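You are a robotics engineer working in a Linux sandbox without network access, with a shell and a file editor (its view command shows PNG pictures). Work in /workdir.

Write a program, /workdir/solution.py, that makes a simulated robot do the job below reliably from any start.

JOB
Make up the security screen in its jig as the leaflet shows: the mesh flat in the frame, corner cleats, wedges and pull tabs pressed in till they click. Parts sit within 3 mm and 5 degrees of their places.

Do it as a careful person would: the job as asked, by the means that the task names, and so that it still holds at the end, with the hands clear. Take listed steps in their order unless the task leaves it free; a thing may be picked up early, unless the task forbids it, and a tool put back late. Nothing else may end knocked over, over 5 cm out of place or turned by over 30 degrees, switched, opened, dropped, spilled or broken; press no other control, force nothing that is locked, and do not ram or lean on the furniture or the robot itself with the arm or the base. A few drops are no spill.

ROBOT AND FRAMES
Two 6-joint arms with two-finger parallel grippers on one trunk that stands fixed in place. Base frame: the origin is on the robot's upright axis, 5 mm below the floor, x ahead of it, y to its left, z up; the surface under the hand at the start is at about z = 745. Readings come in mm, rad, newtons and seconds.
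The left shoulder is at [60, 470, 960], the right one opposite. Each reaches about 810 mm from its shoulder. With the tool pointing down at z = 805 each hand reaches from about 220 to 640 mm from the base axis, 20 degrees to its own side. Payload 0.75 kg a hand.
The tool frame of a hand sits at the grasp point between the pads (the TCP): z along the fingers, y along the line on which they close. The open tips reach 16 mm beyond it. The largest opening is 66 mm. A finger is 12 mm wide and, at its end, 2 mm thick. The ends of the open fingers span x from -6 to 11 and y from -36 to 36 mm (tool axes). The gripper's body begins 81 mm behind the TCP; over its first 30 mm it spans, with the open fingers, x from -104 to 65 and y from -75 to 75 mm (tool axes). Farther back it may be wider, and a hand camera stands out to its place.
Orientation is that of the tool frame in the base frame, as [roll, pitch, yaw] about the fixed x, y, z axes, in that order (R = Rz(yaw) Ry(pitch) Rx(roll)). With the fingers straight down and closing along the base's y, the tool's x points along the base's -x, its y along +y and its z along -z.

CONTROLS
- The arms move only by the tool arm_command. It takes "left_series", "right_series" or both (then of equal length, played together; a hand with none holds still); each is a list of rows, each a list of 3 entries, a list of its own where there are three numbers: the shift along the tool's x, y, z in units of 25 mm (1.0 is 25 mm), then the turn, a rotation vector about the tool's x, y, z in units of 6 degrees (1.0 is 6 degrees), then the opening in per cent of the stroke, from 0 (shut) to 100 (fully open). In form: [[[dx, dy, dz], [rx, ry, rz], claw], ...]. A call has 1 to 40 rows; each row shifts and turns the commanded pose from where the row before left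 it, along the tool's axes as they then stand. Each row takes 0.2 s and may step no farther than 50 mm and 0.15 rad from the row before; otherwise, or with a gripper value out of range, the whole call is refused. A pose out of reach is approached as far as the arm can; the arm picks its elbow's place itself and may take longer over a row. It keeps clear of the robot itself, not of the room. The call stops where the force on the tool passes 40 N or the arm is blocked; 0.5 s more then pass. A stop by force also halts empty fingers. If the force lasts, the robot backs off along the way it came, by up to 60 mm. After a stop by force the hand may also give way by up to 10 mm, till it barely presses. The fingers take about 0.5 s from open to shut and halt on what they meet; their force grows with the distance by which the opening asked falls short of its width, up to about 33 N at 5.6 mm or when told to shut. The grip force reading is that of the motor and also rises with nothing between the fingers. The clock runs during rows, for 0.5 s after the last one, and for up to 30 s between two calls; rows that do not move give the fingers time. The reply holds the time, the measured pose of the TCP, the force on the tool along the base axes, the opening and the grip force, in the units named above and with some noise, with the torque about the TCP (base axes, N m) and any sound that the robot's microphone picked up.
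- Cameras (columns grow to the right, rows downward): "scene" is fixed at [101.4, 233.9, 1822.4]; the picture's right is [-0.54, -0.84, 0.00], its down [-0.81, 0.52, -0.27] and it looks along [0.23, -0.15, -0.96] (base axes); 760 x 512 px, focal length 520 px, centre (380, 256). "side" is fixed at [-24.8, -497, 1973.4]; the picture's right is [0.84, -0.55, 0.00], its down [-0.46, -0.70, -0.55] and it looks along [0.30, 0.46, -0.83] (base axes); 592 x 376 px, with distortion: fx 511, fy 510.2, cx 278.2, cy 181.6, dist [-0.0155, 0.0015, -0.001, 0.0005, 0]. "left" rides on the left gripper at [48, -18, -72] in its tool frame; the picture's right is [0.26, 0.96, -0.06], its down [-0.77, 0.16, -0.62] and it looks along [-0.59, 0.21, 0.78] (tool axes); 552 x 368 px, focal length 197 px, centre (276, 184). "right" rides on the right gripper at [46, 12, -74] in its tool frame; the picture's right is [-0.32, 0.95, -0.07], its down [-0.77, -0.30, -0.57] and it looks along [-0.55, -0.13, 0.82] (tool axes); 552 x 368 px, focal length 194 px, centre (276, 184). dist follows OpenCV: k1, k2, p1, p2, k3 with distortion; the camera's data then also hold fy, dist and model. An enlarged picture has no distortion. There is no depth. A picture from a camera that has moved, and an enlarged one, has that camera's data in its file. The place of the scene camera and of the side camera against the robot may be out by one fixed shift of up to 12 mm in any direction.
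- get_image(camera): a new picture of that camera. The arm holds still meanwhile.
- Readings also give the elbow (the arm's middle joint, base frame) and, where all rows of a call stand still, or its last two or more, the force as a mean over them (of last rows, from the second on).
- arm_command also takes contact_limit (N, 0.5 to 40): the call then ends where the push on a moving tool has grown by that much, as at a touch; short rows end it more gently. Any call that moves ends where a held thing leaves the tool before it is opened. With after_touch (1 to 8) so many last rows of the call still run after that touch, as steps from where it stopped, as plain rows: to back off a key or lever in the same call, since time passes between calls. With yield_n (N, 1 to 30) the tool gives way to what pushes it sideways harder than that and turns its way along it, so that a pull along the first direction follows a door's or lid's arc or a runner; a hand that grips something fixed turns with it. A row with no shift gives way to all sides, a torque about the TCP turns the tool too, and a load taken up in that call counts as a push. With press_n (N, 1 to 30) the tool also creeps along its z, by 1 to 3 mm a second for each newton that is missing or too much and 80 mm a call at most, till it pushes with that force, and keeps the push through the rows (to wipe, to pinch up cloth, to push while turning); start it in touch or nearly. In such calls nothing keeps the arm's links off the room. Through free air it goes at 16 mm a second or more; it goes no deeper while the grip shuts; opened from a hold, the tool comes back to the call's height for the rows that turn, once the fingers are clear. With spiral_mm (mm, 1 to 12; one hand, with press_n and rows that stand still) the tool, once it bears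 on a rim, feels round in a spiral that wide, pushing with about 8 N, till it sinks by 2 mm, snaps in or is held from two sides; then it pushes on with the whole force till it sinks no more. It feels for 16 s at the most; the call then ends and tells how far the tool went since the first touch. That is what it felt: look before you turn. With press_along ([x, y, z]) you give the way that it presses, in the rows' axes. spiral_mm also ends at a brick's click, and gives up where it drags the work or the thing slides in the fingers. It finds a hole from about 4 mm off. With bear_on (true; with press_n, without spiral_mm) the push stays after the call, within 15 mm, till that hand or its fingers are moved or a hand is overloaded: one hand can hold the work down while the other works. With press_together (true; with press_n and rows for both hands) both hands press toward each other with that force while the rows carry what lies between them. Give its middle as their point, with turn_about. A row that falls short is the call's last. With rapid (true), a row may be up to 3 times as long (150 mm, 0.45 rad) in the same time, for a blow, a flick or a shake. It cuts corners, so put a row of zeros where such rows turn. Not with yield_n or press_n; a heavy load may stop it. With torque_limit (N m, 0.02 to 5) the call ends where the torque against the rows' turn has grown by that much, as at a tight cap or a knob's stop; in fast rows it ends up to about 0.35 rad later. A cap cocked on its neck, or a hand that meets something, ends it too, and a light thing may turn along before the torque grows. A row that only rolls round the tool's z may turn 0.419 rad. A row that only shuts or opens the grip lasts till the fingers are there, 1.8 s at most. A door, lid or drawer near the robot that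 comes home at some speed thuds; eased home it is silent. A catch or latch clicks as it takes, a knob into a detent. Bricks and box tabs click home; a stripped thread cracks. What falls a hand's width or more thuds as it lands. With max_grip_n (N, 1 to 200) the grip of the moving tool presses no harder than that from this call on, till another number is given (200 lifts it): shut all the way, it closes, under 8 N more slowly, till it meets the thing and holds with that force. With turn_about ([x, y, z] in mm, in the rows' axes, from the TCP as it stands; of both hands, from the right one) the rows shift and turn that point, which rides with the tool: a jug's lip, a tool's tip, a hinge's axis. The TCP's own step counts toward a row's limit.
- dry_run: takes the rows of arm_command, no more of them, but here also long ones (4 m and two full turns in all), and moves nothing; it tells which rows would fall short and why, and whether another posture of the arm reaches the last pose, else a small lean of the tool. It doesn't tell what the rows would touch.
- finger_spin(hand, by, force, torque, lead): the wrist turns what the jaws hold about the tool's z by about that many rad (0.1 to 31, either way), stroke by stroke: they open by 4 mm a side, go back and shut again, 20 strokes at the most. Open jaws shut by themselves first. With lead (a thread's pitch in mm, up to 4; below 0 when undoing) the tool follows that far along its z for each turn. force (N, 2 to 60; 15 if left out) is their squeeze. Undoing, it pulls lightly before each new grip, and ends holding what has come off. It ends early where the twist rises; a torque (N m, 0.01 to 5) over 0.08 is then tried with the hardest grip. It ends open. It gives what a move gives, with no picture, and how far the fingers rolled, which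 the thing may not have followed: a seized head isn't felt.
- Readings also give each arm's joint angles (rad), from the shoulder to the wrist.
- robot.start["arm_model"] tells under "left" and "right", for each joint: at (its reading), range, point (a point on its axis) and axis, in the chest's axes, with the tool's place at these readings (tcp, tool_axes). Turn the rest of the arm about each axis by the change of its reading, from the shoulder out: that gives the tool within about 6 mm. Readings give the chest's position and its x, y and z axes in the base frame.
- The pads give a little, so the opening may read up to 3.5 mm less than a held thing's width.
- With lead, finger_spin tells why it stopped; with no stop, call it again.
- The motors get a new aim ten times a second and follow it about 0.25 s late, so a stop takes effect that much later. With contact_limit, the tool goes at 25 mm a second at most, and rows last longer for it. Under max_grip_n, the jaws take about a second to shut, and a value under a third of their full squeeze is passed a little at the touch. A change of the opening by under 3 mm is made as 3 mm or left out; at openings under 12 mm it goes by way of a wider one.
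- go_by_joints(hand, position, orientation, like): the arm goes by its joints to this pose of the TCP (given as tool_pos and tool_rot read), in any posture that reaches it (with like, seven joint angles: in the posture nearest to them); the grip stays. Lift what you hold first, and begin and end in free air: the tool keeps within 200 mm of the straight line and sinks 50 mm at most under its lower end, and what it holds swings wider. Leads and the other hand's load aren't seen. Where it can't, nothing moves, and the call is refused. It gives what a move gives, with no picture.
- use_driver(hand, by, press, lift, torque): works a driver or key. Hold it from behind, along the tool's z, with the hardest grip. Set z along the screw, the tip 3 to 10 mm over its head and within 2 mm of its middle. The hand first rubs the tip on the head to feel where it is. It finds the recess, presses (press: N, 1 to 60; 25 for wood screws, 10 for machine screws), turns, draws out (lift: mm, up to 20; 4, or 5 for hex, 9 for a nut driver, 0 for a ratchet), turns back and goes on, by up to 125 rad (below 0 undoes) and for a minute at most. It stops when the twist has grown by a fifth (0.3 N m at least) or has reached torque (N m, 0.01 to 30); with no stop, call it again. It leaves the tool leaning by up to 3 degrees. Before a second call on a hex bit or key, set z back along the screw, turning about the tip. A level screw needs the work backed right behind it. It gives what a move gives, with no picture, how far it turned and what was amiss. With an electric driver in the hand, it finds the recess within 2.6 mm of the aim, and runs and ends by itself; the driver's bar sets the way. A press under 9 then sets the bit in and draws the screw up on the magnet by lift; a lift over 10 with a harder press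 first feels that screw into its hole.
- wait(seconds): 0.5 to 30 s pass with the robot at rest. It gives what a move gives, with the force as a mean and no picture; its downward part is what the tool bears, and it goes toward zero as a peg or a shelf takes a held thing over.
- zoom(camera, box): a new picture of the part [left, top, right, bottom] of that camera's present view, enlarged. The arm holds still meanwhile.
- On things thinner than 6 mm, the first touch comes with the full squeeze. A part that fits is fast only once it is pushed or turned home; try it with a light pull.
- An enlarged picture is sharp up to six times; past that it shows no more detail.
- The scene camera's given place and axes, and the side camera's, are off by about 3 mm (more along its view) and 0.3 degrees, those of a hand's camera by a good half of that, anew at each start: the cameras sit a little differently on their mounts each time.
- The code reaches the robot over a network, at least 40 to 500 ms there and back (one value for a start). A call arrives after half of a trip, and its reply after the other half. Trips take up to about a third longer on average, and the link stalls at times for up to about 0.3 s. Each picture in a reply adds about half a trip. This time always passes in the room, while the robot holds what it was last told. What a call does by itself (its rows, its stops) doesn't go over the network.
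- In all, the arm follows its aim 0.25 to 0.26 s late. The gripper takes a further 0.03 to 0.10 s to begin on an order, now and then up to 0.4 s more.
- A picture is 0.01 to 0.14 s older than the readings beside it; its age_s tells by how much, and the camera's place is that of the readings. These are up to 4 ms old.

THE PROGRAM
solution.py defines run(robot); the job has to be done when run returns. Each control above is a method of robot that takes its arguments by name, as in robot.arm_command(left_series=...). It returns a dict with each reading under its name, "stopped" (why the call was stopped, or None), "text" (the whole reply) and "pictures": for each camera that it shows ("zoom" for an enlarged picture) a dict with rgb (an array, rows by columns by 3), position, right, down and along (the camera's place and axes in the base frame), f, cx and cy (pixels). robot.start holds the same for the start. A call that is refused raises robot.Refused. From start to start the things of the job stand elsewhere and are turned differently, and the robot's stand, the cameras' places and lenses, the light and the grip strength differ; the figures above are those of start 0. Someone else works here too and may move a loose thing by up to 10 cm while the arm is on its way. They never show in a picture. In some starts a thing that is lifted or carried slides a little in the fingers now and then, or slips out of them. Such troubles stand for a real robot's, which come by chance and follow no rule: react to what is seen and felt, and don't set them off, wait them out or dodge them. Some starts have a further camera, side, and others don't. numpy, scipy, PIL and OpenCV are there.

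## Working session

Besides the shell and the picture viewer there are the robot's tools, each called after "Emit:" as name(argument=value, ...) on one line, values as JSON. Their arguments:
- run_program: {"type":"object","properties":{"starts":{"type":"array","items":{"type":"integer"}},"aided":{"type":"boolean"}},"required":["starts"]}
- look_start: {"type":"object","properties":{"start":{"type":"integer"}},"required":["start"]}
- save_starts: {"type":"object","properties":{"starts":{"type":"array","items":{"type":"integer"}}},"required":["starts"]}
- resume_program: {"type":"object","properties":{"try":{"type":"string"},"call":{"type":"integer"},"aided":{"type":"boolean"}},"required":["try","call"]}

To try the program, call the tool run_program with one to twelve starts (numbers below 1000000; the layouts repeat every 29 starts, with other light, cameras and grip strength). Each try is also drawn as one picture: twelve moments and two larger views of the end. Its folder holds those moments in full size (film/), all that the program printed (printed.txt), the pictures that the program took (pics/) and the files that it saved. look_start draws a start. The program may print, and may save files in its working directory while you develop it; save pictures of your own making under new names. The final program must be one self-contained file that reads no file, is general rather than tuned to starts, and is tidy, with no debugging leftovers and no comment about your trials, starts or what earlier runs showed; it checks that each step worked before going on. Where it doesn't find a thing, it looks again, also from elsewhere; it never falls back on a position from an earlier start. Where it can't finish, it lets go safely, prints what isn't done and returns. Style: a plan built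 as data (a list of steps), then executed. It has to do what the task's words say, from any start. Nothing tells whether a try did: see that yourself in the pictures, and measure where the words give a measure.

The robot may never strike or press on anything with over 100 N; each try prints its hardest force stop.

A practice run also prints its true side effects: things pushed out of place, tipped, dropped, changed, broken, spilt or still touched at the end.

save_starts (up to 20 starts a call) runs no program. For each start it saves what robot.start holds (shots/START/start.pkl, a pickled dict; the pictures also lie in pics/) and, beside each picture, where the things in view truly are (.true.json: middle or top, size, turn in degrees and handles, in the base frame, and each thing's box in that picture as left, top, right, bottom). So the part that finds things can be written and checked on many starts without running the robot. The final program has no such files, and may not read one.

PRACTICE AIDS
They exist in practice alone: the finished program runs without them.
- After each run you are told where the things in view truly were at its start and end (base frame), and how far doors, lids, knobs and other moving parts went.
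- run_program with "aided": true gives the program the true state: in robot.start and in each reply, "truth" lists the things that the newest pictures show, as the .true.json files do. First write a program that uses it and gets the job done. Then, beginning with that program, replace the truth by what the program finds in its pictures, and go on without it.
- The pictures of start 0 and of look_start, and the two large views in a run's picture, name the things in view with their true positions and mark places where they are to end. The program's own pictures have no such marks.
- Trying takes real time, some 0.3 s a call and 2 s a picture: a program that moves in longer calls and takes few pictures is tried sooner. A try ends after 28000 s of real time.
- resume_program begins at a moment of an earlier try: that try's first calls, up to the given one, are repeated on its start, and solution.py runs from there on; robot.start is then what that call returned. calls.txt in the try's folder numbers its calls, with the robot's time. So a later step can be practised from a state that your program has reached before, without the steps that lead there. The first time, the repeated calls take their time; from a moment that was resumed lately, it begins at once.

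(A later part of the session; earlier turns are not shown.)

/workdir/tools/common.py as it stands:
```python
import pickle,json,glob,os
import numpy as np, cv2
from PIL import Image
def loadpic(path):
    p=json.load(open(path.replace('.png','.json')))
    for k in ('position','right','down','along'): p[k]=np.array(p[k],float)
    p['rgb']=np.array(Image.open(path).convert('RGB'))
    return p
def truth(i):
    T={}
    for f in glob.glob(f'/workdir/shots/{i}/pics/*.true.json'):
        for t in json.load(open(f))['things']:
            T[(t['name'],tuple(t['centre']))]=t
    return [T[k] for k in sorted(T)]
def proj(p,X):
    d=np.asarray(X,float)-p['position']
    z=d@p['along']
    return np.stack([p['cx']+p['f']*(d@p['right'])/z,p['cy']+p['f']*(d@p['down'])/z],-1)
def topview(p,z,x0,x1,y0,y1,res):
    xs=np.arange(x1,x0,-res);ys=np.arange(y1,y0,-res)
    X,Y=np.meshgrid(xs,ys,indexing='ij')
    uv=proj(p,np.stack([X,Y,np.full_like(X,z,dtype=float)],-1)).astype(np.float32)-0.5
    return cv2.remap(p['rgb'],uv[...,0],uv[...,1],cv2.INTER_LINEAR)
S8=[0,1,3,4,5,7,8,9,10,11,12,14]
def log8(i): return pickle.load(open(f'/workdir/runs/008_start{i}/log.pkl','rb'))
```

Emit:
run_program(starts=[0,1,2,3,5,6,8,10,12,13], aided=true)

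```text
start 0: the program ran to its end; ended at 1201 s after 702 calls; force stops 5, the hardest at 54 N; side effects: none; picture: runs/019_start0/film.png
truly, at the start (base frame, mm): long frame bar middle [675.0, 393.0, 752.0], turned 54.0 degrees; short frame bar middle [364.0, 419.0, 752.0], turned -74.0 degrees; long frame bar middle [510.0, 473.0, 752.0], turned -66.0 degrees; short frame bar middle [299.0, 354.0, 752.0], turned -75.0 degrees; steel mesh sheet middle [523.0, -199.0, 772.0], turned -80.0 degrees; corner cleat middle [291.0, 573.0, 753.0], turned 123.0 degrees; long mesh wedge middle [398.0, -228.0, 761.0], turned -85.0 degrees; corner cleat middle [224.0, 391.0, 753.0], turned 1.0 degrees; short mesh wedge middle [314.0, -235.0, 761.0], turned 95.0 degrees; pull tab middle [292.0, -8.0, 752.0], turned -11.0 degrees; corner cleat middle [287.0, 169.0, 753.0], turned 87.0 degrees; long mesh wedge middle [356.0, -231.0, 761.0], turned -85.0 degrees; corner cleat middle [252.0, 77.0, 753.0], turned 25.0 degrees; short mesh wedge middle [473.0, -66.0, 752.0], turned 3.0 degrees; pull tab middle [294.0, -72.0, 752.0], turned -77.0 degrees; wedge board middle [335.0, -233.0, 753.0], turned -85.0 degrees
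truly, at the end (base frame, mm): long frame bar middle [383.0, 96.0, 764.0], turned -85.0 degrees; short frame bar middle [445.0, 205.0, 764.0], turned -175.0 degrees; long frame bar middle [527.0, 109.0, 764.0], turned 95.0 degrees; short frame bar middle [465.0, 1.0, 764.0], turned 5.0 degrees; steel mesh sheet middle [455.0, 104.0, 769.0], turned -85.0 degrees; corner cleat middle [530.0, 13.0, 771.0], turned 5.0 degrees; long mesh wedge middle [520.0, 115.0, 775.0], turned -85.0 degrees; corner cleat middle [380.0, 193.0, 771.0], turned -175.0 degrees; short mesh wedge middle [312.0, -236.0, 761.0], turned 95.0 degrees; pull tab middle [292.0, -8.0, 752.0], turned -11.0 degrees; corner cleat middle [513.0, 205.0, 771.0], turned 95.0 degrees; long mesh wedge middle [282.0, 153.0, 752.0], turned -90.0 degrees; corner cleat middle [398.0, 1.0, 771.0], turned -85.0 degrees; short mesh wedge middle [473.0, -66.0, 752.0], turned 3.0 degrees; pull tab middle [294.0, -72.0, 752.0], turned -77.0 degrees; pull handle box middle [375.0, -853.0, 758.0], turned -87.0 degrees
far long wedge: the long wedge is not where it was put
far long wedge: the left arm was stopped in row 5 (left hand): the force on the tool passed its limit at 45 N (the readings are from after the stop)
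far long wedge: the left arm was stopped in row 5 (left hand): the force on the tool passed its limit at 48 N (the readings are from after the stop)
far long wedge: the left arm was stopped in row 7 (left hand): the force on the tool passed its limit at 44 N (the readings are from after the stop)
Giving up: the arms keep meeting something.
Not done: far long wedge, near long wedge, right short wedge, left short wedge, left pull tab, right pull tab

start 1: the program ran to its end; ended at 871 s after 532 calls; force stops 0; side effects: none; picture: runs/019_start1/film.png
truly, at the start (base frame, mm): long frame bar middle [493.0, 303.0, 748.0], turned -98.0 degrees; short frame bar middle [563.0, 285.0, 748.0], turned 74.0 degrees; long frame bar middle [668.0, 284.0, 748.0], turned -92.0 degrees; short frame bar middle [376.0, 269.0, 748.0], turned -73.0 degrees; steel mesh sheet middle [599.0, -198.0, 770.0], turned -120.0 degrees; corner cleat middle [348.0, 444.0, 748.0], turned 139.0 degrees; long mesh wedge middle [466.0, -270.0, 757.0], turned -75.0 degrees; corner cleat middle [380.0, 41.0, 748.0], turned 116.0 degrees; short mesh wedge middle [390.0, -291.0, 757.0], turned 105.0 degrees; pull tab middle [313.0, 42.0, 747.0], turned -80.0 degrees; corner cleat middle [323.0, 258.0, 748.0], turned -85.0 degrees; long mesh wedge middle [428.0, -281.0, 757.0], turned -75.0 degrees; corner cleat middle [325.0, 177.0, 748.0], turned -179.0 degrees; short mesh wedge middle [353.0, -105.0, 748.0], turned 37.0 degrees; pull tab middle [377.0, 108.0, 747.0], turned 97.0 degrees; wedge board middle [409.0, -286.0, 748.0], turned -75.0 degrees
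truly, at the end (base frame, mm): long frame bar middle [594.0, 15.0, 759.0], turned 95.0 degrees; short frame bar middle [517.0, 105.0, 759.0], turned -175.0 degrees; long frame bar middle [457.0, 3.0, 759.0], turned -85.0 degrees; short frame bar middle [535.0, -86.0, 767.0], turned 6.0 degrees; steel mesh sheet middle [598.0, -198.0, 770.0], turned -122.0 degrees; corner cleat middle [348.0, 444.0, 748.0], turned 139.0 degrees; long mesh wedge middle [466.0, -270.0, 757.0], turned -75.0 degrees; corner cleat middle [380.0, 41.0, 748.0], turned 116.0 degrees; short mesh wedge middle [390.0, -291.0, 757.0], turned 105.0 degrees; pull tab middle [313.0, 42.0, 747.0], turned -80.0 degrees; corner cleat middle [323.0, 258.0, 748.0], turned -85.0 degrees; long mesh wedge middle [428.0, -281.0, 757.0], turned -75.0 degrees; corner cleat middle [325.0, 177.0, 748.0], turned -179.0 degrees; short mesh wedge middle [353.0, -105.0, 748.0], turned 37.0 degrees; pull tab middle [377.0, 108.0, 747.0], turned 97.0 degrees
near long bar: the long bar slipped out of the fingers
Giving up: it has not worked after many attempts.
Not done: right short bar, far left cleat, far right cleat, near right cleat, near left cleat, mesh, far long wedge, near long wedge, right short wedge, left short wedge, left pull tab, right pull tab

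start 2: the program ran to its end; ended at 920 s after 439 calls; force stops 0; side effects: none; picture: runs/019_start2/film.png
truly, at the start (base frame, mm): long frame bar middle [558.0, 411.0, 739.0], turned 94.0 degrees; short frame bar middle [372.0, 389.0, 739.0], turned -70.0 degrees; long frame bar middle [471.0, 357.0, 739.0], turned 94.0 degrees; short frame bar middle [315.0, 331.0, 739.0], turned -75.0 degrees; steel mesh sheet middle [626.0, -219.0, 758.0], turned 119.0 degrees; corner cleat middle [254.0, 313.0, 740.0], turned -76.0 degrees; long mesh wedge middle [454.0, -268.0, 749.0], turned -72.0 degrees; corner cleat middle [251.0, 171.0, 740.0], turned 22.0 degrees; short mesh wedge middle [372.0, -296.0, 749.0], turned 108.0 degrees; pull tab middle [301.0, -131.0, 739.0], turned 56.0 degrees; corner cleat middle [326.0, 53.0, 740.0], turned 41.0 degrees; long mesh wedge middle [413.0, -282.0, 749.0], turned -72.0 degrees; corner cleat middle [306.0, 124.0, 740.0], turned -150.0 degrees; short mesh wedge middle [331.0, -309.0, 749.0], turned 108.0 degrees; pull tab middle [392.0, -116.0, 739.0], turned -54.0 degrees; wedge board middle [392.0, -289.0, 740.0], turned -72.0 degrees
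truly, at the end (base frame, mm): long frame bar middle [407.0, 73.0, 752.0], turned -83.0 degrees; short frame bar middle [468.0, 185.0, 752.0], turned -173.0 degrees; long frame bar middle [554.0, 90.0, 752.0], turned 97.0 degrees; short frame bar middle [493.0, -23.0, 752.0], turned 7.0 degrees; steel mesh sheet middle [626.0, -219.0, 758.0], turned 119.0 degrees; corner cleat middle [401.0, 171.0, 759.0], turned -173.0 degrees; long mesh wedge middle [454.0, -268.0, 749.0], turned -72.0 degrees; corner cleat middle [536.0, 187.0, 759.0], turned 97.0 degrees; short mesh wedge middle [372.0, -296.0, 749.0], turned 108.0 degrees; pull tab middle [301.0, -131.0, 739.0], turned 56.0 degrees; corner cleat middle [560.0, -9.0, 759.0], turned 7.0 degrees; long mesh wedge middle [413.0, -282.0, 749.0], turned -72.0 degrees; corner cleat middle [425.0, -25.0, 759.0], turned -83.0 degrees; short mesh wedge middle [331.0, -309.0, 749.0], turned 108.0 degrees; pull tab middle [392.0, -116.0, 739.0], turned -54.0 degrees; pull handle box middle [426.0, -877.0, 746.0], turned -85.0 degrees
far long bar: the long bar is not where it was
mesh: no hand can take the mesh as it lies
mesh: no hand can take the mesh as it lies
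mesh: no hand can take the mesh as it lies
mesh: no hand can take the mesh as it lies
mesh: no hand can take the mesh as it lies
mesh: no hand can take the mesh as it lies
mesh: no hand can take the mesh as it lies
mesh: no hand can take the mesh as it lies
mesh: no hand can take the mesh as it lies
mesh: no hand can take the mesh as it lies
mesh: no hand can take the mesh as it lies
mesh: no hand can take the mesh as it lies
mesh: no hand can take the mesh as it lies
mesh: no hand can take the mesh as it lies
mesh: no hand can take the mesh as it lies
mesh: no hand can take the mesh as it lies
Giving up: it has not worked after many attempts.
Not done: mesh, far long wedge, near long wedge, right short wedge, left short wedge, left pull tab, right pull tab

start 3: the program ran to its end; ended at 957 s after 618 calls; force stops 2, the hardest at 42 N; side effects: none; picture: runs/019_start3/film.png
truly, at the start (base frame, mm): long frame bar middle [632.0, 351.0, 756.0], turned -99.0 degrees; short frame bar middle [506.0, 390.0, 756.0], turned 74.0 degrees; long frame bar middle [398.0, 357.0, 756.0], turned 74.0 degrees; short frame bar middle [325.0, 328.0, 756.0], turned -113.0 degrees; steel mesh sheet middle [532.0, -178.0, 775.0], turned -65.0 degrees; corner cleat middle [315.0, 549.0, 757.0], turned -100.0 degrees; long mesh wedge middle [373.0, -280.0, 765.0], turned -102.0 degrees; corner cleat middle [579.0, 29.0, 757.0], turned 59.0 degrees; short mesh wedge middle [294.0, -263.0, 765.0], turned 78.0 degrees; pull tab middle [279.0, 170.0, 756.0], turned -10.0 degrees; corner cleat middle [240.0, 224.0, 757.0], turned 84.0 degrees; long mesh wedge middle [333.0, -272.0, 765.0], turned -102.0 degrees; corner cleat middle [261.0, -64.0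, 757.0], turned -32.0 degrees; short mesh wedge middle [267.0, -140.0, 756.0], turned 171.0 degrees; pull tab middle [255.0, 469.0, 756.0], turned 52.0 degrees; mesh rest middle [537.0, -177.0, 762.0], turned -82.0 degrees
truly, at the end (base frame, mm): long frame bar middle [374.0, 63.0, 768.0], turned -93.0 degrees; short frame bar middle [448.0, 157.0, 768.0], turned 177.0 degrees; long frame bar middle [512.0, 55.0, 768.0], turned 87.0 degrees; short frame bar middle [438.0, -38.0, 768.0], turned -3.0 degrees; steel mesh sheet middle [442.0, 59.0, 773.0], turned -93.0 degrees; corner cleat middle [374.0, -30.0, 775.0], turned -93.0 degrees; long mesh wedge middle [506.0, 55.0, 775.0], turned 87.0 degrees; corner cleat middle [385.0, 155.0, 775.0], turned 177.0 degrees; short mesh wedge middle [448.0, 151.0, 775.0], turned 177.0 degrees; pull tab middle [438.0, -47.0, 781.0], turned -3.0 degrees; corner cleat middle [511.0, 148.0, 775.0], turned 87.0 degrees; long mesh wedge middle [380.0, 62.0, 775.0], turned 87.0 degrees; corner cleat middle [502.0, -36.0, 775.0], turned -3.0 degrees; short mesh wedge middle [438.0, -33.0, 775.0], turned -3.0 degrees; pull tab middle [449.0, 166.0, 781.0], turned -4.0 degrees; pull handle box middle [226.0, -876.0, 764.0], turned -95.0 degrees
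The screen is made up.

start 5: the program ran to its end; ended at 1998 s after 1068 calls; force stops 0; side effects: none; picture: runs/019_start5/film.png
truly, at the start (base frame, mm): long frame bar middle [448.0, 195.0, 746.0], turned -101.0 degrees; short frame bar middle [573.0, 142.0, 746.0], turned 93.0 degrees; long frame bar middle [505.0, 220.0, 746.0], turned 79.0 degrees; short frame bar middle [634.0, 198.0, 746.0], turned -77.0 degrees; steel mesh sheet middle [586.0, -474.0, 766.0], turned 70.0 degrees; corner cleat middle [428.0, 47.0, 746.0], turned -55.0 degrees; long mesh wedge middle [407.0, -451.0, 755.0], turned -103.0 degrees; corner cleat middle [388.0, 247.0, 746.0], turned -97.0 degrees; short mesh wedge middle [408.0, -305.0, 746.0], turned 176.0 degrees; pull tab middle [379.0, 413.0, 745.0], turned 39.0 degrees; corner cleat middle [331.0, -192.0, 746.0], turned 88.0 degrees; long mesh wedge middle [367.0, -442.0, 755.0], turned -103.0 degrees; corner cleat middle [343.0, -47.0, 746.0], turned -60.0 degrees; short mesh wedge middle [298.0, -298.0, 746.0], turned -127.0 degrees; pull tab middle [359.0, 115.0, 745.0], turned 73.0 degrees
truly, at the end (base frame, mm): long frame bar middle [587.0, -145.0, 757.0], turned 84.0 degrees; short frame bar middle [528.0, -37.0, 757.0], turned 174.0 degrees; long frame bar middle [447.0, -130.0, 757.0], turned -96.0 degrees; short frame bar middle [506.0, -237.0, 757.0], turned -6.0 degrees; steel mesh sheet middle [516.0, -137.0, 763.0], turned 84.0 degrees; corner cleat middle [442.0, -225.0, 765.0], turned -96.0 degrees; long mesh wedge middle [581.0, -144.0, 765.0], turned -96.0 degrees; corner cleat middle [463.0, -36.0, 765.0], turned 174.0 degrees; short mesh wedge middle [507.0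, -231.0, 765.0], turned 174.0 degrees; pull tab middle [379.0, 413.0, 745.0], turned 39.0 degrees; corner cleat middle [592.0, -50.0, 765.0], turned 84.0 degrees; long mesh wedge middle [453.0, -131.0, 765.0], turned -96.0 degrees; corner cleat middle [571.0, -239.0, 765.0], turned -6.0 degrees; short mesh wedge middle [527.0, -44.0, 766.0], turned -6.0 degrees; pull tab middle [359.0, 115.0, 745.0], turned 73.0 degrees; wedge board middle [346.0, -437.0, 747.0], turned -102.0 degrees
left short wedge: the short wedge is not where it was put
left short wedge: no hand can take the short wedge as it lies
left short wedge: no hand can take the short wedge as it lies
left short wedge: no hand can take the short wedge as it lies
left short wedge: no hand can take the short wedge as it lies
left short wedge: no hand can take the short wedge as it lies
left short wedge: the short wedge is not where it was
left short wedge: the short wedge slipped out of the fingers
left short wedge: the short wedge was missed by the fingers
left short wedge: the short wedge is not where it was
left short wedge: the short wedge was missed by the fingers
left short wedge: the short wedge was missed by the fingers
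left short wedge: the short wedge is not where it was
left short wedge: the short wedge was missed by the fingers
left short wedge: the right arm did not get where it was sent
left short wedge: the short wedge was missed by the fingers
Giving up: it has not worked after many attempts.
Not done: left short wedge, left pull tab, right pull tab

start 6: the program ran to its end; ended at 1176 s after 765 calls; force stops 4, the hardest at 46 N; side effects: none; picture: runs/019_start6/film.png
truly, at the start (base frame, mm): long frame bar middle [717.0, 412.0, 749.0], turned 21.0 degrees; short frame bar middle [440.0, 340.0, 749.0], turned 99.0 degrees; long frame bar middle [358.0, 385.0, 749.0], turned 85.0 degrees; short frame bar middle [495.0, 377.0, 749.0], turned 102.0 degrees; steel mesh sheet middle [601.0, -210.0, 770.0], turned 113.0 degrees; corner cleat middle [268.0, 486.0, 750.0], turned -76.0 degrees; long mesh wedge middle [482.0, -243.0, 759.0], turned -87.0 degrees; corner cleat middle [284.0, 388.0, 750.0], turned -62.0 degrees; short mesh wedge middle [392.0, -247.0, 759.0], turned 93.0 degrees; pull tab middle [311.0, 85.0, 748.0], turned 40.0 degrees; corner cleat middle [281.0, 303.0, 750.0], turned -167.0 degrees; long mesh wedge middle [437.0, -245.0, 759.0], turned -87.0 degrees; corner cleat middle [290.0, 179.0, 750.0], turned 30.0 degrees; short mesh wedge middle [346.0, -249.0, 759.0], turned 93.0 degrees; pull tab middle [327.0, 0.0, 748.0], turned -53.0 degrees; wedge board middle [414.0, -246.0, 750.0], turned -87.0 degrees
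truly, at the end (base frame, mm): long frame bar middle [428.0, 72.0, 762.0], turned -85.0 degrees; short frame bar middle [386.0, 343.0, 749.0], turned 71.0 degrees; long frame bar middle [531.0, 192.0, 767.0], turned -175.0 degrees; short frame bar middle [441.0, 349.0, 749.0], turned 68.0 degrees; steel mesh sheet middle [601.0, -210.0, 770.0], turned 113.0 degrees; corner cleat middle [268.0, 486.0, 750.0], turned -76.0 degrees; long mesh wedge middle [482.0, -243.0, 759.0], turned -87.0 degrees; corner cleat middle [284.0, 388.0, 750.0], turned -62.0 degrees; short mesh wedge middle [392.0, -247.0, 759.0], turned 93.0 degrees; pull tab middle [311.0, 85.0, 748.0], turned 40.0 degrees; corner cleat middle [281.0, 303.0, 750.0], turned -167.0 degrees; long mesh wedge middle [437.0, -245.0, 759.0], turned -87.0 degrees; corner cleat middle [290.0, 179.0, 750.0], turned 30.0 degrees; short mesh wedge middle [346.0, -249.0, 759.0], turned 93.0 degrees; pull tab middle [327.0, 0.0, 748.0], turned -53.0 degrees
left short bar: the short bar was missed by the fingers
left short bar: the short bar slipped out of the fingers
left short bar: the left arm was stopped in row 6 (left hand): the force on the tool passed its limit at 42 N (the readings are from after the stop)
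left short bar: the short bar was missed by the fingers
left short bar: no hand can take the short bar as it lies
left short bar: no hand can take the short bar as it lies
left short bar: no hand can take the short bar as it lies
left short bar: no hand can take the short bar as it lies
left short bar: no hand can take the short bar as it lies
left short bar: no hand can take the short bar as it lies
left short bar: no hand can take the short bar as it lies
left short bar: the short bar is not where it was
Giving up: it has not worked after many attempts.
Not done: left short bar, right short bar, far left cleat, far right cleat, near right cleat, near left cleat, mesh, far long wedge, near long wedge, right short wedge, left short wedge, left pull tab, right pull tab

start 8: the program ran to its end; ended at 2415 s after 1456 calls; force stops 1, the hardest at 40 N; side effects: none; picture: runs/019_start8/film.png
truly, at the start (base frame, mm): long frame bar middle [570.0, 437.0, 743.0], turned -93.0 degrees; short frame bar middle [505.0, 291.0, 743.0], turned 86.0 degrees; long frame bar middle [700.0, 468.0, 743.0], turned -61.0 degrees; short frame bar middle [398.0, 334.0, 743.0], turned -84.0 degrees; steel mesh sheet middle [670.0, -276.0, 763.0], turned 71.0 degrees; corner cleat middle [345.0, 523.0, 744.0], turned -177.0 degrees; long mesh wedge middle [525.0, -280.0, 753.0], turned -88.0 degrees; corner cleat middle [337.0, 365.0, 744.0], turned -119.0 degrees; short mesh wedge middle [380.0, -40.0, 744.0], turned -42.0 degrees; pull tab middle [322.0, -120.0, 743.0], turned -106.0 degrees; corner cleat middle [338.0, 268.0, 744.0], turned -63.0 degrees; long mesh wedge middle [481.0, -282.0, 753.0], turned -88.0 degrees; corner cleat middle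 [337.0, 164.0, 744.0], turned 16.0 degrees; short mesh wedge middle [334.0, -238.0, 744.0], turned 102.0 degrees; pull tab middle [375.0, -154.0, 743.0], turned -162.0 degrees; wedge board middle [458.0, -283.0, 744.0], turned -88.0 degrees
truly, at the end (base frame, mm): long frame bar middle [614.0, 51.0, 756.0], turned 96.0 degrees; short frame bar middle [527.0, 150.0, 756.0], turned -174.0 degrees; long frame bar middle [462.0, 34.0, 756.0], turned -84.0 degrees; short frame bar middle [550.0, -65.0, 756.0], turned 6.0 degrees; steel mesh sheet middle [538.0, 42.0, 762.0], turned 96.0 degrees; corner cleat middle [479.0, -66.0, 763.0], turned -84.0 degrees; long mesh wedge middle [469.0, 35.0, 764.0], turned -84.0 degrees; corner cleat middle [597.0, 152.0, 763.0], turned 96.0 degrees; short mesh wedge middle [549.0, -58.0, 764.0], turned -174.0 degrees; pull tab middle [322.0, -120.0, 743.0], turned -106.0 degrees; corner cleat middle [458.0, 136.0, 763.0], turned -174.0 degrees; long mesh wedge middle [608.0, 50.0, 764.0], turned 96.0 degrees; corner cleat middle [619.0, -51.0, 763.0], turned 6.0 degrees; short mesh wedge middle [364.0, 75.0, 744.0], turned -90.0 degrees; pull tab middle [375.0, -154.0, 743.0], turned -162.0 degrees
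far right cleat: the cleat does not go in
right short wedge: the short wedge was missed by the fingers
right short wedge: the short wedge was missed by the fingers
left short wedge: the short wedge does not go in
left short wedge: the short wedge was missed by the fingers
left short wedge: the short wedge is not where it was
left short wedge: the short wedge was missed by the fingers
left short wedge: the short wedge was missed by the fingers
left short wedge: the short wedge was missed by the fingers
left short wedge: the short wedge was missed by the fingers
left short wedge: the short wedge was missed by the fingers
left short wedge: the short wedge was missed by the fingers
left short wedge: the short wedge was missed by the fingers
left short wedge: the short wedge was missed by the fingers
left short wedge: the short wedge was missed by the fingers
left short wedge: the short wedge was missed by the fingers
left short wedge: the right arm was stopped in row 1 (right hand): the force on the tool passed its limit at 40 N (the readings are from after the stop)
Giving up: it has not worked after many attempts.
Not done: left short wedge, left pull tab, right pull tab

start 10: the program crashed; ended at 4393 s after 2201 calls; force stops 1, the hardest at 45 N; side effects: the hand isn't clear of ss mesh; picture: runs/019_start10/film.png
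truly, at the start (base frame, mm): long frame bar middle [403.0, 147.0, 751.0], turned -94.0 degrees; short frame bar middle [528.0, 226.0, 751.0], turned 76.0 degrees; long frame bar middle [474.0, 289.0, 751.0], turned -97.0 degrees; short frame bar middle [609.0, 137.0, 751.0], turned -98.0 degrees; steel mesh sheet middle [579.0, -419.0, 772.0], turned 116.0 degrees; corner cleat middle [352.0, -36.0, 752.0], turned -60.0 degrees; long mesh wedge middle [473.0, -448.0, 760.0], turned -93.0 degrees; corner cleat middle [321.0, 174.0, 752.0], turned 162.0 degrees; short mesh wedge middle [723.0, -388.0, 751.0], turned 63.0 degrees; pull tab middle [376.0, -169.0, 750.0], turned -151.0 degrees; corner cleat middle [329.0, 66.0, 752.0], turned -81.0 degrees; long mesh wedge middle [431.0, -454.0, 760.0], turned -93.0 degrees; corner cleat middle [595.0, -275.0, 752.0], turned -86.0 degrees; short mesh wedge middle [441.0, -286.0, 751.0], turned -10.0 degrees; pull tab middle [393.0, 315.0, 750.0], turned -90.0 degrees; wedge board middle [411.0, -445.0, 752.0], turned -93.0 degrees
truly, at the end (base frame, mm): long frame bar middle [583.0, -106.0, 763.0], turned 90.0 degrees; short frame bar middle [511.0, -6.0, 763.0], turned -180.0 degrees; long frame bar middle [441.0, -108.0, 763.0], turned -90.0 degrees; short frame bar middle [513.0, -208.0, 763.0], turned 0.0 degrees; steel mesh sheet middle [482.0, -121.0, 770.0], turned -1.0 degrees; corner cleat middle [578.0, -201.0, 770.0], turned 0.0 degrees; long mesh wedge middle [421.0, -422.0, 760.0], turned -72.0 degrees; corner cleat middle [577.0, -11.0, 770.0], turned 90.0 degrees; short mesh wedge middle [723.0, -388.0, 751.0], turned 63.0 degrees; pull tab middle [380.0, -177.0, 750.0], turned -106.0 degrees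; corner cleat middle [446.0, -12.0, 770.0], turned -179.0 degrees; long mesh wedge middle [384.0, -441.0, 760.0], turned -72.0 degrees; corner cleat middle [447.0, -203.0, 770.0], turned -90.0 degrees; short mesh wedge middle [441.0, -286.0, 751.0], turned -10.0 degrees; pull tab middle [393.0, 315.0, 750.0], turned -90.0 degrees; leaflet middle [807.0, -55.0, 884.0], turned -87.0 degrees
left short bar: the short bar is not where it was
far left cleat: the cleat does not go in
mesh: the mesh does not drop into its recess
mesh: the mesh does not drop into its recess
mesh: the mesh does not drop into its recess
mesh: the mesh does not drop into its recess
mesh: the mesh does not drop into its recess
mesh: the mesh does not drop into its recess
mesh: the mesh does not drop into its recess
mesh: the mesh does not drop into its recess
mesh: the mesh does not drop into its recess
mesh: the mesh does not drop into its recess
mesh: the mesh does not drop into its recess
mesh: the mesh does not drop into its recess
call cap

start 12: the program ran to its end; ended at 1734 s after 884 calls; force stops 0; side effects: none; picture: runs/019_start12/film.png
truly, at the start (base frame, mm): long frame bar middle [654.0, 299.0, 742.0], turned -107.0 degrees; short frame bar middle [425.0, 299.0, 742.0], turned -98.0 degrees; long frame bar middle [356.0, 318.0, 742.0], turned 89.0 degrees; short frame bar middle [526.0, 303.0, 742.0], turned -78.0 degrees; steel mesh sheet middle [596.0, -310.0, 764.0], turned 107.0 degrees; corner cleat middle [321.0, 479.0, 743.0], turned 169.0 degrees; long mesh wedge middle [452.0, -293.0, 752.0], turned -66.0 degrees; corner cleat middle [297.0, 316.0, 743.0], turned -110.0 degrees; short mesh wedge middle [343.0, -263.0, 752.0],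 turned 113.0 degrees; pull tab middle [312.0, 125.0, 742.0], turned -35.0 degrees; corner cleat middle [325.0, -54.0, 743.0], turned -18.0 degrees; long mesh wedge middle [611.0, -143.0, 742.0], turned 14.0 degrees; corner cleat middle [349.0, 34.0, 743.0], turned -119.0 degrees; short mesh wedge middle [331.0, -346.0, 752.0], turned -66.0 degrees; pull tab middle [328.0, -162.0, 742.0], turned 115.0 degrees; wedge board middle [392.0, -320.0, 743.0], turned -66.0 degrees
truly, at the end (base frame, mm): long frame bar middle [416.0, -1.0, 755.0], turned -85.0 degrees; short frame bar middle [482.0, 112.0, 755.0], turned -175.0 degrees; long frame bar middle [567.0, 12.0, 755.0], turned 95.0 degrees; short frame bar middle [502.0, -101.0, 755.0], turned 5.0 degrees; steel mesh sheet middle [490.0, 6.0, 761.0], turned 95.0 degrees; corner cleat middle [413.0, 99.0, 763.0], turned -175.0 degrees; long mesh wedge middle [560.0, 12.0, 763.0], turned -85.0 degrees; corner cleat middle [551.0, 112.0, 763.0], turned 95.0 degrees; short mesh wedge middle [343.0, -263.0, 752.0], turned 113.0 degrees; pull tab middle [312.0, 125.0, 742.0], turned -35.0 degrees; corner cleat middle [570.0, -89.0, 762.0], turned 5.0 degrees; long mesh wedge middle [490.0, -35.0, 770.0], turned -80.0 degrees; corner cleat middle [432.0, -101.0, 763.0], turned -85.0 degrees; short mesh wedge middle [331.0, -346.0, 752.0], turned -66.0 degrees; pull tab middle [328.0, -162.0, 742.0], turned 115.0 degrees
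near long wedge: the long wedge was missed by the fingers
near long wedge: the long wedge was missed by the fingers
near long wedge: the long wedge was missed by the fingers
near long wedge: the long wedge does not go in
near long wedge: the long wedge was missed by the fingers
near long wedge: the long wedge is not where it was
near long wedge: no hand can take the long wedge as it lies
near long wedge: no hand can take the long wedge as it lies
near long wedge: no hand can take the long wedge as it lies
near long wedge: no hand can take the long wedge as it lies
near long wedge: no hand can take the long wedge as it lies
Giving up: it has not worked after many attempts.
Not done: near long wedge, right short wedge, left short wedge, left pull tab, right pull tab

start 13: the program ran to its end; ended at 1373 s after 830 calls; force stops 0; side effects: none; picture: runs/019_start13/film.png
truly, at the start (base frame, mm): long frame bar middle [511.0, 313.0, 750.0], turned -89.0 degrees; short frame bar middle [617.0, 254.0, 750.0], turned -69.0 degrees; long frame bar middle [438.0, 332.0, 750.0], turned -86.0 degrees; short frame bar middle [381.0, 292.0, 750.0], turned -84.0 degrees; steel mesh sheet middle [601.0, -312.0, 768.0], turned -70.0 degrees; corner cleat middle [309.0, 463.0, 751.0], turned 97.0 degrees; long mesh wedge middle [461.0, -313.0, 760.0], turned -87.0 degrees; corner cleat middle [623.0, -142.0, 751.0], turned -43.0 degrees; short mesh wedge middle [354.0, -170.0, 751.0], turned -70.0 degrees; pull tab middle [299.0, -178.0, 750.0], turned -80.0 degrees; corner cleat middle [307.0, 223.0, 751.0], turned 109.0 degrees; long mesh wedge middle [418.0, -316.0, 760.0], turned -87.0 degrees; corner cleat middle [293.0, 100.0, 751.0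], turned 171.0 degrees; short mesh wedge middle [293.0, -328.0, 751.0], turned -93.0 degrees; pull tab middle [324.0, -17.0, 750.0], turned -135.0 degrees; wedge board middle [396.0, -317.0, 751.0], turned -87.0 degrees
truly, at the end (base frame, mm): long frame bar middle [426.0, 6.0, 762.0], turned -86.0 degrees; short frame bar middle [507.0, -94.0, 762.0], turned 4.0 degrees; long frame bar middle [574.0, 16.0, 762.0], turned 94.0 degrees; short frame bar middle [493.0, 117.0, 762.0], turned -176.0 degrees; steel mesh sheet middle [499.0, 12.0, 768.0], turned -86.0 degrees; corner cleat middle [438.0, -93.0, 770.0], turned -86.0 degrees; long mesh wedge middle [568.0, 16.0, 770.0], turned -86.0 degrees; corner cleat middle [575.0, -84.0, 770.0], turned 4.0 degrees; short mesh wedge middle [507.0, -88.0, 770.0], turned -177.0 degrees; pull tab middle [299.0, -178.0, 750.0], turned -80.0 degrees; corner cleat middle [425.0, 106.0, 770.0], turned -176.0 degrees; long mesh wedge middle [432.0, 7.0, 770.0], turned 94.0 degrees; corner cleat middle [562.0, 115.0, 770.0], turned 94.0 degrees; short mesh wedge middle [293.0, -328.0, 751.0], turned -93.0 degrees; pull tab middle [324.0, -17.0, 750.0], turned -135.0 degrees
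far right cleat: the cleat does not go in
left short wedge: the left arm did not get where it was sent
left short wedge: the left arm did not get where it was sent
left short wedge: the left arm did not get where it was sent
left short wedge: the short wedge is not where it was
left short wedge: the left arm did not get where it was sent
Giving up: the arms keep meeting something.
Not done: left short wedge, left pull tab, right pull tab
```

```bash
cd /workdir && cat tools/show.py tools/pics.py tools/rep.py tools/tr.py; cat dev/env.py
```

```text
import pickle,sys,numpy as np,glob
np.set_printoptions(linewidth=200,suppress=True,precision=1)
L=pickle.load(open(glob.glob('/workdir/runs/%s*/log.pkl'%sys.argv[1])[0] if '_' not in sys.argv[1] else '/workdir/runs/%s/log.pkl'%sys.argv[1],'rb')); a,b=(int(x) for x in (sys.argv[2:4] or (0,99999))); n=0; mode=sys.argv[4] if len(sys.argv)>4 else 'nm'
for l in L:
    if l[0]=='call': n=l[1]
    if not a<=n<=b: continue
    if l[0]=='note' and 'n' in mode or l[0]=='move' and 'v' in mode: print(n,l[1])
    if l[0]=='state' and 's' in mode: print(n,'state')
    if l[0]=='match' and 'm' in mode: print(n,'  ',l[1],'%.2f/%d'%l[2:4],np.r_[l[4][:3],np.degrees(l[4][3:])])
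    if l[0]=='call':
        r=l[4]
        if isinstance(r,str): print(n,'REFUSED',l[2],r); continue
        extra=[t for t in r['text'].split('\n') if not t.startswith(('left_','right_','chest','time','stops so far','left joints allow','right joints allow'))] if l[2] in('arm_command','go_by_joints') else []
        if extra or r.get('stopped'): print(n,l[2],r.get('stopped'),extra)
        if 'c' in mode and l[2]=='arm_command':
            h='left' if 'left_series' in l[3] else 'right'; print(n,'.'.join(l[5][-4:-1]),h[0],len(l[3][h+'_series']),r['time'],r[h+'_tool_pos'],'F',r[h+'_force'],'w',r[h+'_grip_width'])
exec(open('/workdir/dev/env.py').read())
L=loadlog(sys.argv[1]); N=[n for a in sys.argv[2].split(',') for n in picnums(L,int(a.split('-')[0]),int(a.split('-')[-1]))]
cols=int(sys.argv[3]) if len(sys.argv)>3 else 3
sheet([label(bright(logpic(L,n)),str(n)) for n in N],cols,min(552,1500//cols))
exec(open('/workdir/dev/env.py').read())
# usage: rep.py filter run:calls ...   (flag r: match again)
ims=[]; again='r' in sys.argv
for a in sys.argv[2:]:
    if ':' not in a: continue
    R=Replay(a.split(':')[0].replace('s','_start'))
    for c in a.split(':')[1].split(','):
        seen=set()
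        for n,l in R.pick(sys.argv[1],int(c.split('-')[0]),int(c.split('-')[-1])):
            if n not in seen or 'a' in sys.argv: ims+=[R.draw(n,l,again,k) for k in range(len(l[5][0]))]
            seen.add(n)
cols=2 if len(ims) in(1,2,4) else 3 if len(ims)<=9 else 4
sheet(ims[:16],cols,min(552,1400//cols))
import pickle,sys,re
L=pickle.load(open('/workdir/runs/%s/log.pkl'%sys.argv[1].replace('s','_start'),'rb')); a,b=int(sys.argv[2]),int(sys.argv[3]); seen=set()
for l in L:
    if l[0]=='call' and a<=l[1]<=b and isinstance(l[4],dict):
        new=[t for t in ('%s y%d t%d %s'%(' '.join('%d'%c for c in t['centre']),t['yaw'],t['tilt'],'-'.join('%d'%z for z in t['foot_top_z'])) for t in l[4].get('truth',[]) if re.search(sys.argv[4],t['name'])) if t not in seen]
        seen|=set(new)
        if new: print(l[1],' | '.join(new))
import sys,glob,pickle,time,os
os.environ.setdefault('OMP_NUM_THREADS','1');os.environ.setdefault('OPENBLAS_NUM_THREADS','1')
sys.path.insert(0,'/workdir/tools')
from common import loadpic,log8,S8,truth,Image
for f in sorted(glob.glob('/workdir/src/*.py')): exec(compile(open(f).read(),f,'exec'))
np.set_printoptions(linewidth=200,suppress=True,precision=2)
def overlay(view,bodies,others=(),g=0.7,im=None,col=(0,255,255)):
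    if im is None: im=np.ascontiguousarray((255*(view.rgb/255.)**g).astype('uint8'))
    e=visible_edges(view,bodies,list(others))
    if len(e.points)==0: return im
    pl,ev=edge_peaks(view,e,3,2); ok=((abs(pl)<1.2*e.blur[:,None])&(ev>.3)).any(1)
    for u,o in zip(view.project(e.points)[0],ok): cv2.circle(im,(int(u[0]*16),int(u[1]*16)),12,col if o else (255,0,0),-1,cv2.LINE_AA,4)
    return im
def sheet(ims,cols=3,w=480,out='/tmp/a.png'):
    h=int(w*ims[0].shape[0]/ims[0].shape[1]); ims=[cv2.resize(i,(w,h),interpolation=cv2.INTER_AREA) for i in ims]
    while len(ims)%cols: ims.append(ims[0]*0)
    Image.fromarray(np.vstack([np.hstack(ims[k:k+cols]) for k in range(0,len(ims),cols)])).save(out)
def label(im,t): cv2.putText(im,t,(4,16),0,.55,(0,0,0),3);cv2.putText(im,t,(4,16),0,.55,(255,255,0),1); return im
def readpose(s,h):
    T=shift(np.array(s[h+'_tool_pos'],float));T[:3,:3]=Rotation.from_euler('xyz',s[h+'_tool_rot']).as_matrix();return T
class FakeScene:
    def __init__(s,i):
        L=log8(i); s.L=L
        s.full=[l for l in L if l[0]=='pic' and l[2]=='full'][0]; s.truth=pickle.load(open('/workdir/dev/truth%d.pkl'%i,'rb')); s.full=s.full[4]
        T=[l[1]['rgb'].astype('f4') for l in L if l[0]=='tile']; F=cv2.resize(s.full['rgb'].astype('f4'),(2280,1536))
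        for k in range(9):
            r=F[k//3*512:][:512,k%3*760:][:,:760]; T[k]=T[k]*np.median((r+1)/(T[k]+1))
        s.big=np.vstack([np.hstack(T[k:k+3]) for k in(0,3,6)]); s.n=0
    def get_image(s,camera): return {'pictures':{'scene':s.full}}
    def zoom(s,camera,box):
        s.n+=1; l,t,r,b=box; k=760/(r-l); p=dict(s.full); p.update(f=p['f']*k,cx=(p['cx']-l)*k,cy=(p['cy']-t)*k)
        M=np.array([[3/k,0,3*l+1.5/k-.5],[0,3/k,3*t+1.5/k-.5]])
        p['rgb']=np.clip(cv2.warpAffine(s.big,M,(760,512),flags=cv2.WARP_INVERSE_MAP|cv2.INTER_CUBIC),0,255).astype('u1')
        return {'pictures':{'zoom':p}}
def loadbench(i):
    s,F,T=pickle.load(open('/workdir/dev/bench/bench%d.pkl'%i,'rb')); b=Bench(None); b.scale=s; b.kinds=part_kinds(s)
    b.fixtures.update({k:Body({'jig':Shape(jig_solids(),s),'leaflet':Shape(leaflet_solids()),'rest':Shape(rest_solids())}[k],v) for k,v in F.items() if k in('jig','leaflet','rest')})
    b.things=[Thing(b.kinds[n],p,doubt_of(1,1)) for n,p in T if abs(p[1,3])<590 or p[1,3]>0]; b.footprints=np.vstack([apply(p,s.corners) for s,p in [b.fixtures['jig']]+[t.body for t in b.things]]); return b
def topmap(b,extra=(),k=0.36):
    im=np.full((int(760*k),int(1400*k),3),235,'u1'); P=lambda p:np.c_[(700-p[:,1])*k,(900-p[:,0])*k].round().astype('i4')
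    for s in SHOULDERS.values():
        for r in (590,700): cv2.circle(im,tuple(int(v) for v in P(s[None])[0]),int(r*k),(150,150,255),1,cv2.LINE_AA)
    for shape,pose in sorted([*b.bodies(),*extra],key=lambda o:o.pose[2,3]):
        cv2.fillConvexPoly(im,cv2.convexHull(P(apply(pose,shape.corners))),[int(c*.85) for c in shape.colours[0]],cv2.LINE_AA)
    return im
def loadlog(r): return pickle.load(open('/workdir/runs/%s/log.pkl'%r,'rb'))
def logpic(L,n):
    c=[l for l in L if l[0]=='call' and l[1]==n][0]; p=dict(list(c[4]['pictures'].values())[0]); p['rgb']=cv2.imdecode(p['rgb'],1); return p
def picnums(L,a,b): return [l[1] for l in L if l[0]=='call' and a<=l[1]<=b and l[2] in('get_image','zoom') and isinstance(l[4],dict)]
def bright(p,g=.7): return np.ascontiguousarray((255*(p['rgb']/255.)**g).astype('u1'))
class Replay:
    def __init__(s,r):
        s.L=loadlog(r); s.S=[l[1] for l in s.L if l[0]=='shapes'][0]; s.cache={}; s.M=[]; n=0
        for l in s.L:
            if l[0]=='call': n=l[1]
            if l[0]=='match': s.M.append((n,l))
    def shape(s,k):
        if k not in s.cache: s.cache[k]=Shape([Solid(*x) for x in s.S[k][0]],s.S[k][1])
        return s.cache[k]
    def B(s,bs): return [Body(s.shape(k),p.astype(float)) for k,p in bs]
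    def args(s,l):
        sights,bodies,pivot,doubt=l[5]; out=[]
        for n,w,pose,o in sights:
            v=View(logpic(s.L,n),pose); out.append((v.woven(w[0]) if w else v,s.B(o)))
        return out,s.B(bodies),pivot,doubt
    def pick(s,who,a=0,b=1e9): return [(n,l) for n,l in s.M if a<=n<=b and re.search(who,l[1])]
    def draw(s,n,l,again=False,k=0,filt=False):
        sights,bodies,pivot,doubt=s.args(l)
        if again: m=match(sights,bodies,pivot,doubt); M,sh=m.motion,m.share
        else: M,sh=twisted(np.eye(4),l[4],pivot),l[2]
        v,o=sights[k]
        return label(overlay(v,[Body(b.shape,M@b.pose) for b in bodies],o,im=np.ascontiguousarray((v.smooth*1.5).clip(0,255).astype('u1')) if filt else None),'%d %s %.2f'%(n,l[1],sh))
```

```bash
cd /workdir && python3 tools/show.py 019_start3 0 9999 n | cut -c1-210 | awk '/STEP 8/{p=1} p'
```

```text
359 STEP 8 mesh
363    survey m[ 533 -167  769]
366    inspect [-231.6 -102.5    2.3   -0.2   -0.1   27.9]
388    spread right cost 1.2 at [-73.1  -4.3   1. ] z [ 72. -18.] off [ 0.  -0.   1.3  0.   0.   0. ] click False
390    watch_sheet [-0.2  0.2  1.2  0.  -0.  -0.1] [0.4 1.3]
397    touch -0.4
405    haul left cost 0.0 at [0.  0.  1.9] z [0. 0.] to [443.   68.4 766.7]
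407    watch_sheet [ 0.8 -0.5  1.2  0.  -0.  -0. ] [0.8 1.3]
407 STEP 9 far long wedge
410    survey lw[ 372 -269  761] lw[ 334 -262  758]
420    pick w 14.2 in hand [ 0.7  0.3  1.1  0.3  0.8 -0.4]
429    lower [-0.9  0.   1.5 -0.  -0.2  0. ]
431    press 6.0 False
434 arm_command None ['heard: snap']
435    press 30.0 True
437    seat right cost 1.0 at [48.   0.  10.9] z [-28.   0.] off [ 3.7 -0.2 -4.  -0.5 -2.2  0.8] click True
437 STEP 10 near long wedge
446    pick w 14.2 in hand [-0.1  0.6  0.1  0.1  0.4 -0.1]
456    lower [-1.8  0.3  3.1  0.2  0.7 -0.2]
457 arm_command None ['heard: snap']
458    press 6.0 True
461    seat right cost 0.3 at [ 0.   0.  10.2] z [-20.   0.] off [-2.3  0.7  2.8 -0.3 -0.6  0.3] click True
461 STEP 11 right short wedge
465    survey sw[ 268 -130  749] sw[ 295 -254  758]
474    pick w 14.2 in hand [-1.2 -0.2  0.7  1.1 -0.7 -0.2]
482    lower [ 0.3  0.6  1.  -0.1  0.1  0. ]
484    press 6.0 False
489 arm_command None ['heard: snap']
490    press 30.0 True
492    seat right cost 0.0 at [0.  0.  8.5] z [0. 0.] off [-0.5  0.3 -1.6 -0.6  0.7 -0.5] click True
492 STEP 12 left short wedge
501    pick w 14.2 in hand [-0.1  0.2  0.4 -1.5  1.3 -0.2]
508    lower [-0.1  0.5  0.3 -0.1 -0.   0. ]
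510    relay right cost 2.1 at [0.  0.  8.5] z [0. 0.] to [279.5  55.  749.2]
521    pick w 14.2 in hand [-0.7 -0.2  0.6  1.6  1.  -0.1]
526    lower [-0.9  0.   1.  -0.1 -0.1 -0. ]
528    press 6.0 False
531 arm_command None ['heard: snap']
532    press 30.0 True
534    seat left cost 0.0 at [0.  0.  8.5] z [0. 0.] off [-0.8  0.1 -1.1  0.9 -0.5 -0.2] click True
534 STEP 13 left pull tab
536    survey t[280 181 748]/90 t[255 480 748]/90
546    pick w 23.8 in hand [-0.4 -0.3 -1.5 -0.2  0.4 -0.4]
554    lower [ 1.7 -0.9  7.9 -1.6 -0.3  0.1]
556    press 6.0 False
570    lower [ 1.   0.   6.4 -1.3 -0.2 -0.3]
571 arm_command None ['heard: snap']
572    press 6.0 True
575    seat left cost 0.6 at [ 0.  -2.2 18.2] z [  0. -57.] off [ 0.7  0.2  0.7 -0.8 -0.4 -0.6] click True
575 STEP 14 right pull tab
584    pick w 23.6 in hand [ 0.  -2.2 -0.2 -0.5 -0.5  0.6]
595    lower [ 4.2 -2.8  7.2 -0.8 -0.4  0.4]
597    press 6.0 False
606    lower [ 0.4 -0.7  1.8  0.1 -0.   0.1]
608    press 6.0 False
612 arm_command None ['heard: snap']
613    press 30.0 True
615    seat left cost 1.1 at [ 0.  -1.9 18.2] z [  0. -52.] off [ 0.3 -1.4 -0.6  0.4 -0.8 -0.5] click True
```

```bash
cd /workdir && python3 tools/show.py 019_start0 0 9999 n | cut -c1-210 | awk '/STEP 8/{p=1} p'
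```

```text
279 STEP 8 mesh
281    survey m[ 521 -190  769]
294    inspect [-305.7  -41.     2.3   -0.2    0.     4.7]
315    spread right cost 0.0 at [-75.9   0.    1. ] z [90. -0.] off [ 0.  -0.   1.3  0.   0.   0. ] click False
317    watch_sheet [-0.2 -0.1  1.3 -0.   0.  -0.1] [0.4 1.3]
324    touch -0.6
329    haul left cost 0.0 at [0. 0. 2.] z [0. 0.] to [453.4 109.5 767.7]
331    watch_sheet [ 0.7 -4.5  1.3 -0.   0.   0. ] [4.5 1.3]
338    touch -0.2
345    haul left cost 0.0 at [-25.  20.   2.] z [0. 0.] to [457.7 115.6 767.7]
347    watch_sheet [ 0.2  1.2  1.3 -0.   0.  -0. ] [1.3 1.3]
354    touch -0.4
360    haul left cost 0.0 at [  0. -20.   2.] z [0. 0.] to [449.9 112.1 767.7]
362    watch_sheet [-0.9 -0.5  1.3 -0.   0.  -0.2] [1.2 1.3]
362 STEP 9 far long wedge
363    survey lw[ 396 -220  758] lw[ 355 -224  758]
372    pick w 14.8 in hand [-1.3  0.4  0.4 -0.5 -0.1  0.2]
380    lower [-0.6  0.7  2.6  0.   0.5 -0. ]
382    relay right cost 2.5 at [25.   0.  10.5] z [-20.   0.] to [280.6 145.7 749.5]
393    pick w 14.8 in hand [ 0.7  0.  -1.1  0.6 -0.7 -0.2]
401    lower [ 0.1 -0.7  3.9 -0.2  0.1 -0.3]
403    press 6.0 False
410    press 30.0 False
413   ! seat the long wedge is not where it was put
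429    survey lw[ 355 -224  758] lw[ 364 -525  749]
439    pick w 14.8 in hand [-0.4  0.4 -0.1  0.1 -0.2  0.2]
446    lower [-1.9 -0.3  2.2  0.1  0.3 -0.1]
448    relay right cost 2.5 at [25.   0.  10.5] z [-20.   0.] to [279.4 146.8 749.5]
459    pick w 14.8 in hand [ 0.4  0.2  2.3 -0.   1.1  0.3]
509 arm_command stopped in row 3 (left hand): the force on the tool passed its limit at 45 N (the readings are from after the stop); the commanded pose is now the measured one ['stopped in row 3 (left hand): th
509    lower [-1.3  0.3 16.2 -0.1  0.3 -0.2]
511    press 6.0 False
541 arm_command stopped in row 5 (left hand): the force on the tool passed its limit at 45 N (the readings are from after the stop); the commanded pose is now the measured one ['stopped in row 5 (left hand): th
541   ! seat the left arm was stopped in row 5 (left hand): the force on the tool passed its limit at 45 N (the readings are from after the stop)
559    lower [-2.4  1.9  1.4  0.3  0.2 -0.1]
577    survey lw[281 163 749] lw[ 364 -525  749]
587    pick w 15.0 in hand [ 1.5  0.2 -0.1 -0.5 -0.3 -0. ]
622 arm_command stopped in row 5 (left hand): the force on the tool passed its limit at 48 N (the readings are from after the stop); the commanded pose is now the measured one ['stopped in row 5 (left hand): th
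622   ! seat the left arm was stopped in row 5 (left hand): the force on the tool passed its limit at 48 N (the readings are from after the stop)
635    lower [0.4 0.7 2.9 0.5 0.3 0.4]
636 arm_command stopped in row 1 (left hand): the force on the tool passed its limit at 54 N (the readings are from after the stop); the commanded pose is now the measured one ['stopped in row 1 (left hand): th
653    survey lw[279 160 752] lw[ 364 -525  749]
666    pick w 14.8 in hand [-0.2 -0.1  1.9 -1.2 -1.8  0.3]
682 arm_command stopped in row 7 (left hand): the force on the tool passed its limit at 44 N (the readings are from after the stop); the commanded pose is now the measured one ['stopped in row 7 (left hand): th
682   ! seat the left arm was stopped in row 7 (left hand): the force on the tool passed its limit at 44 N (the readings are from after the stop)
697    lower [ 0.5  0.5 -0.1 -0.1 -0.2 -0. ]
```

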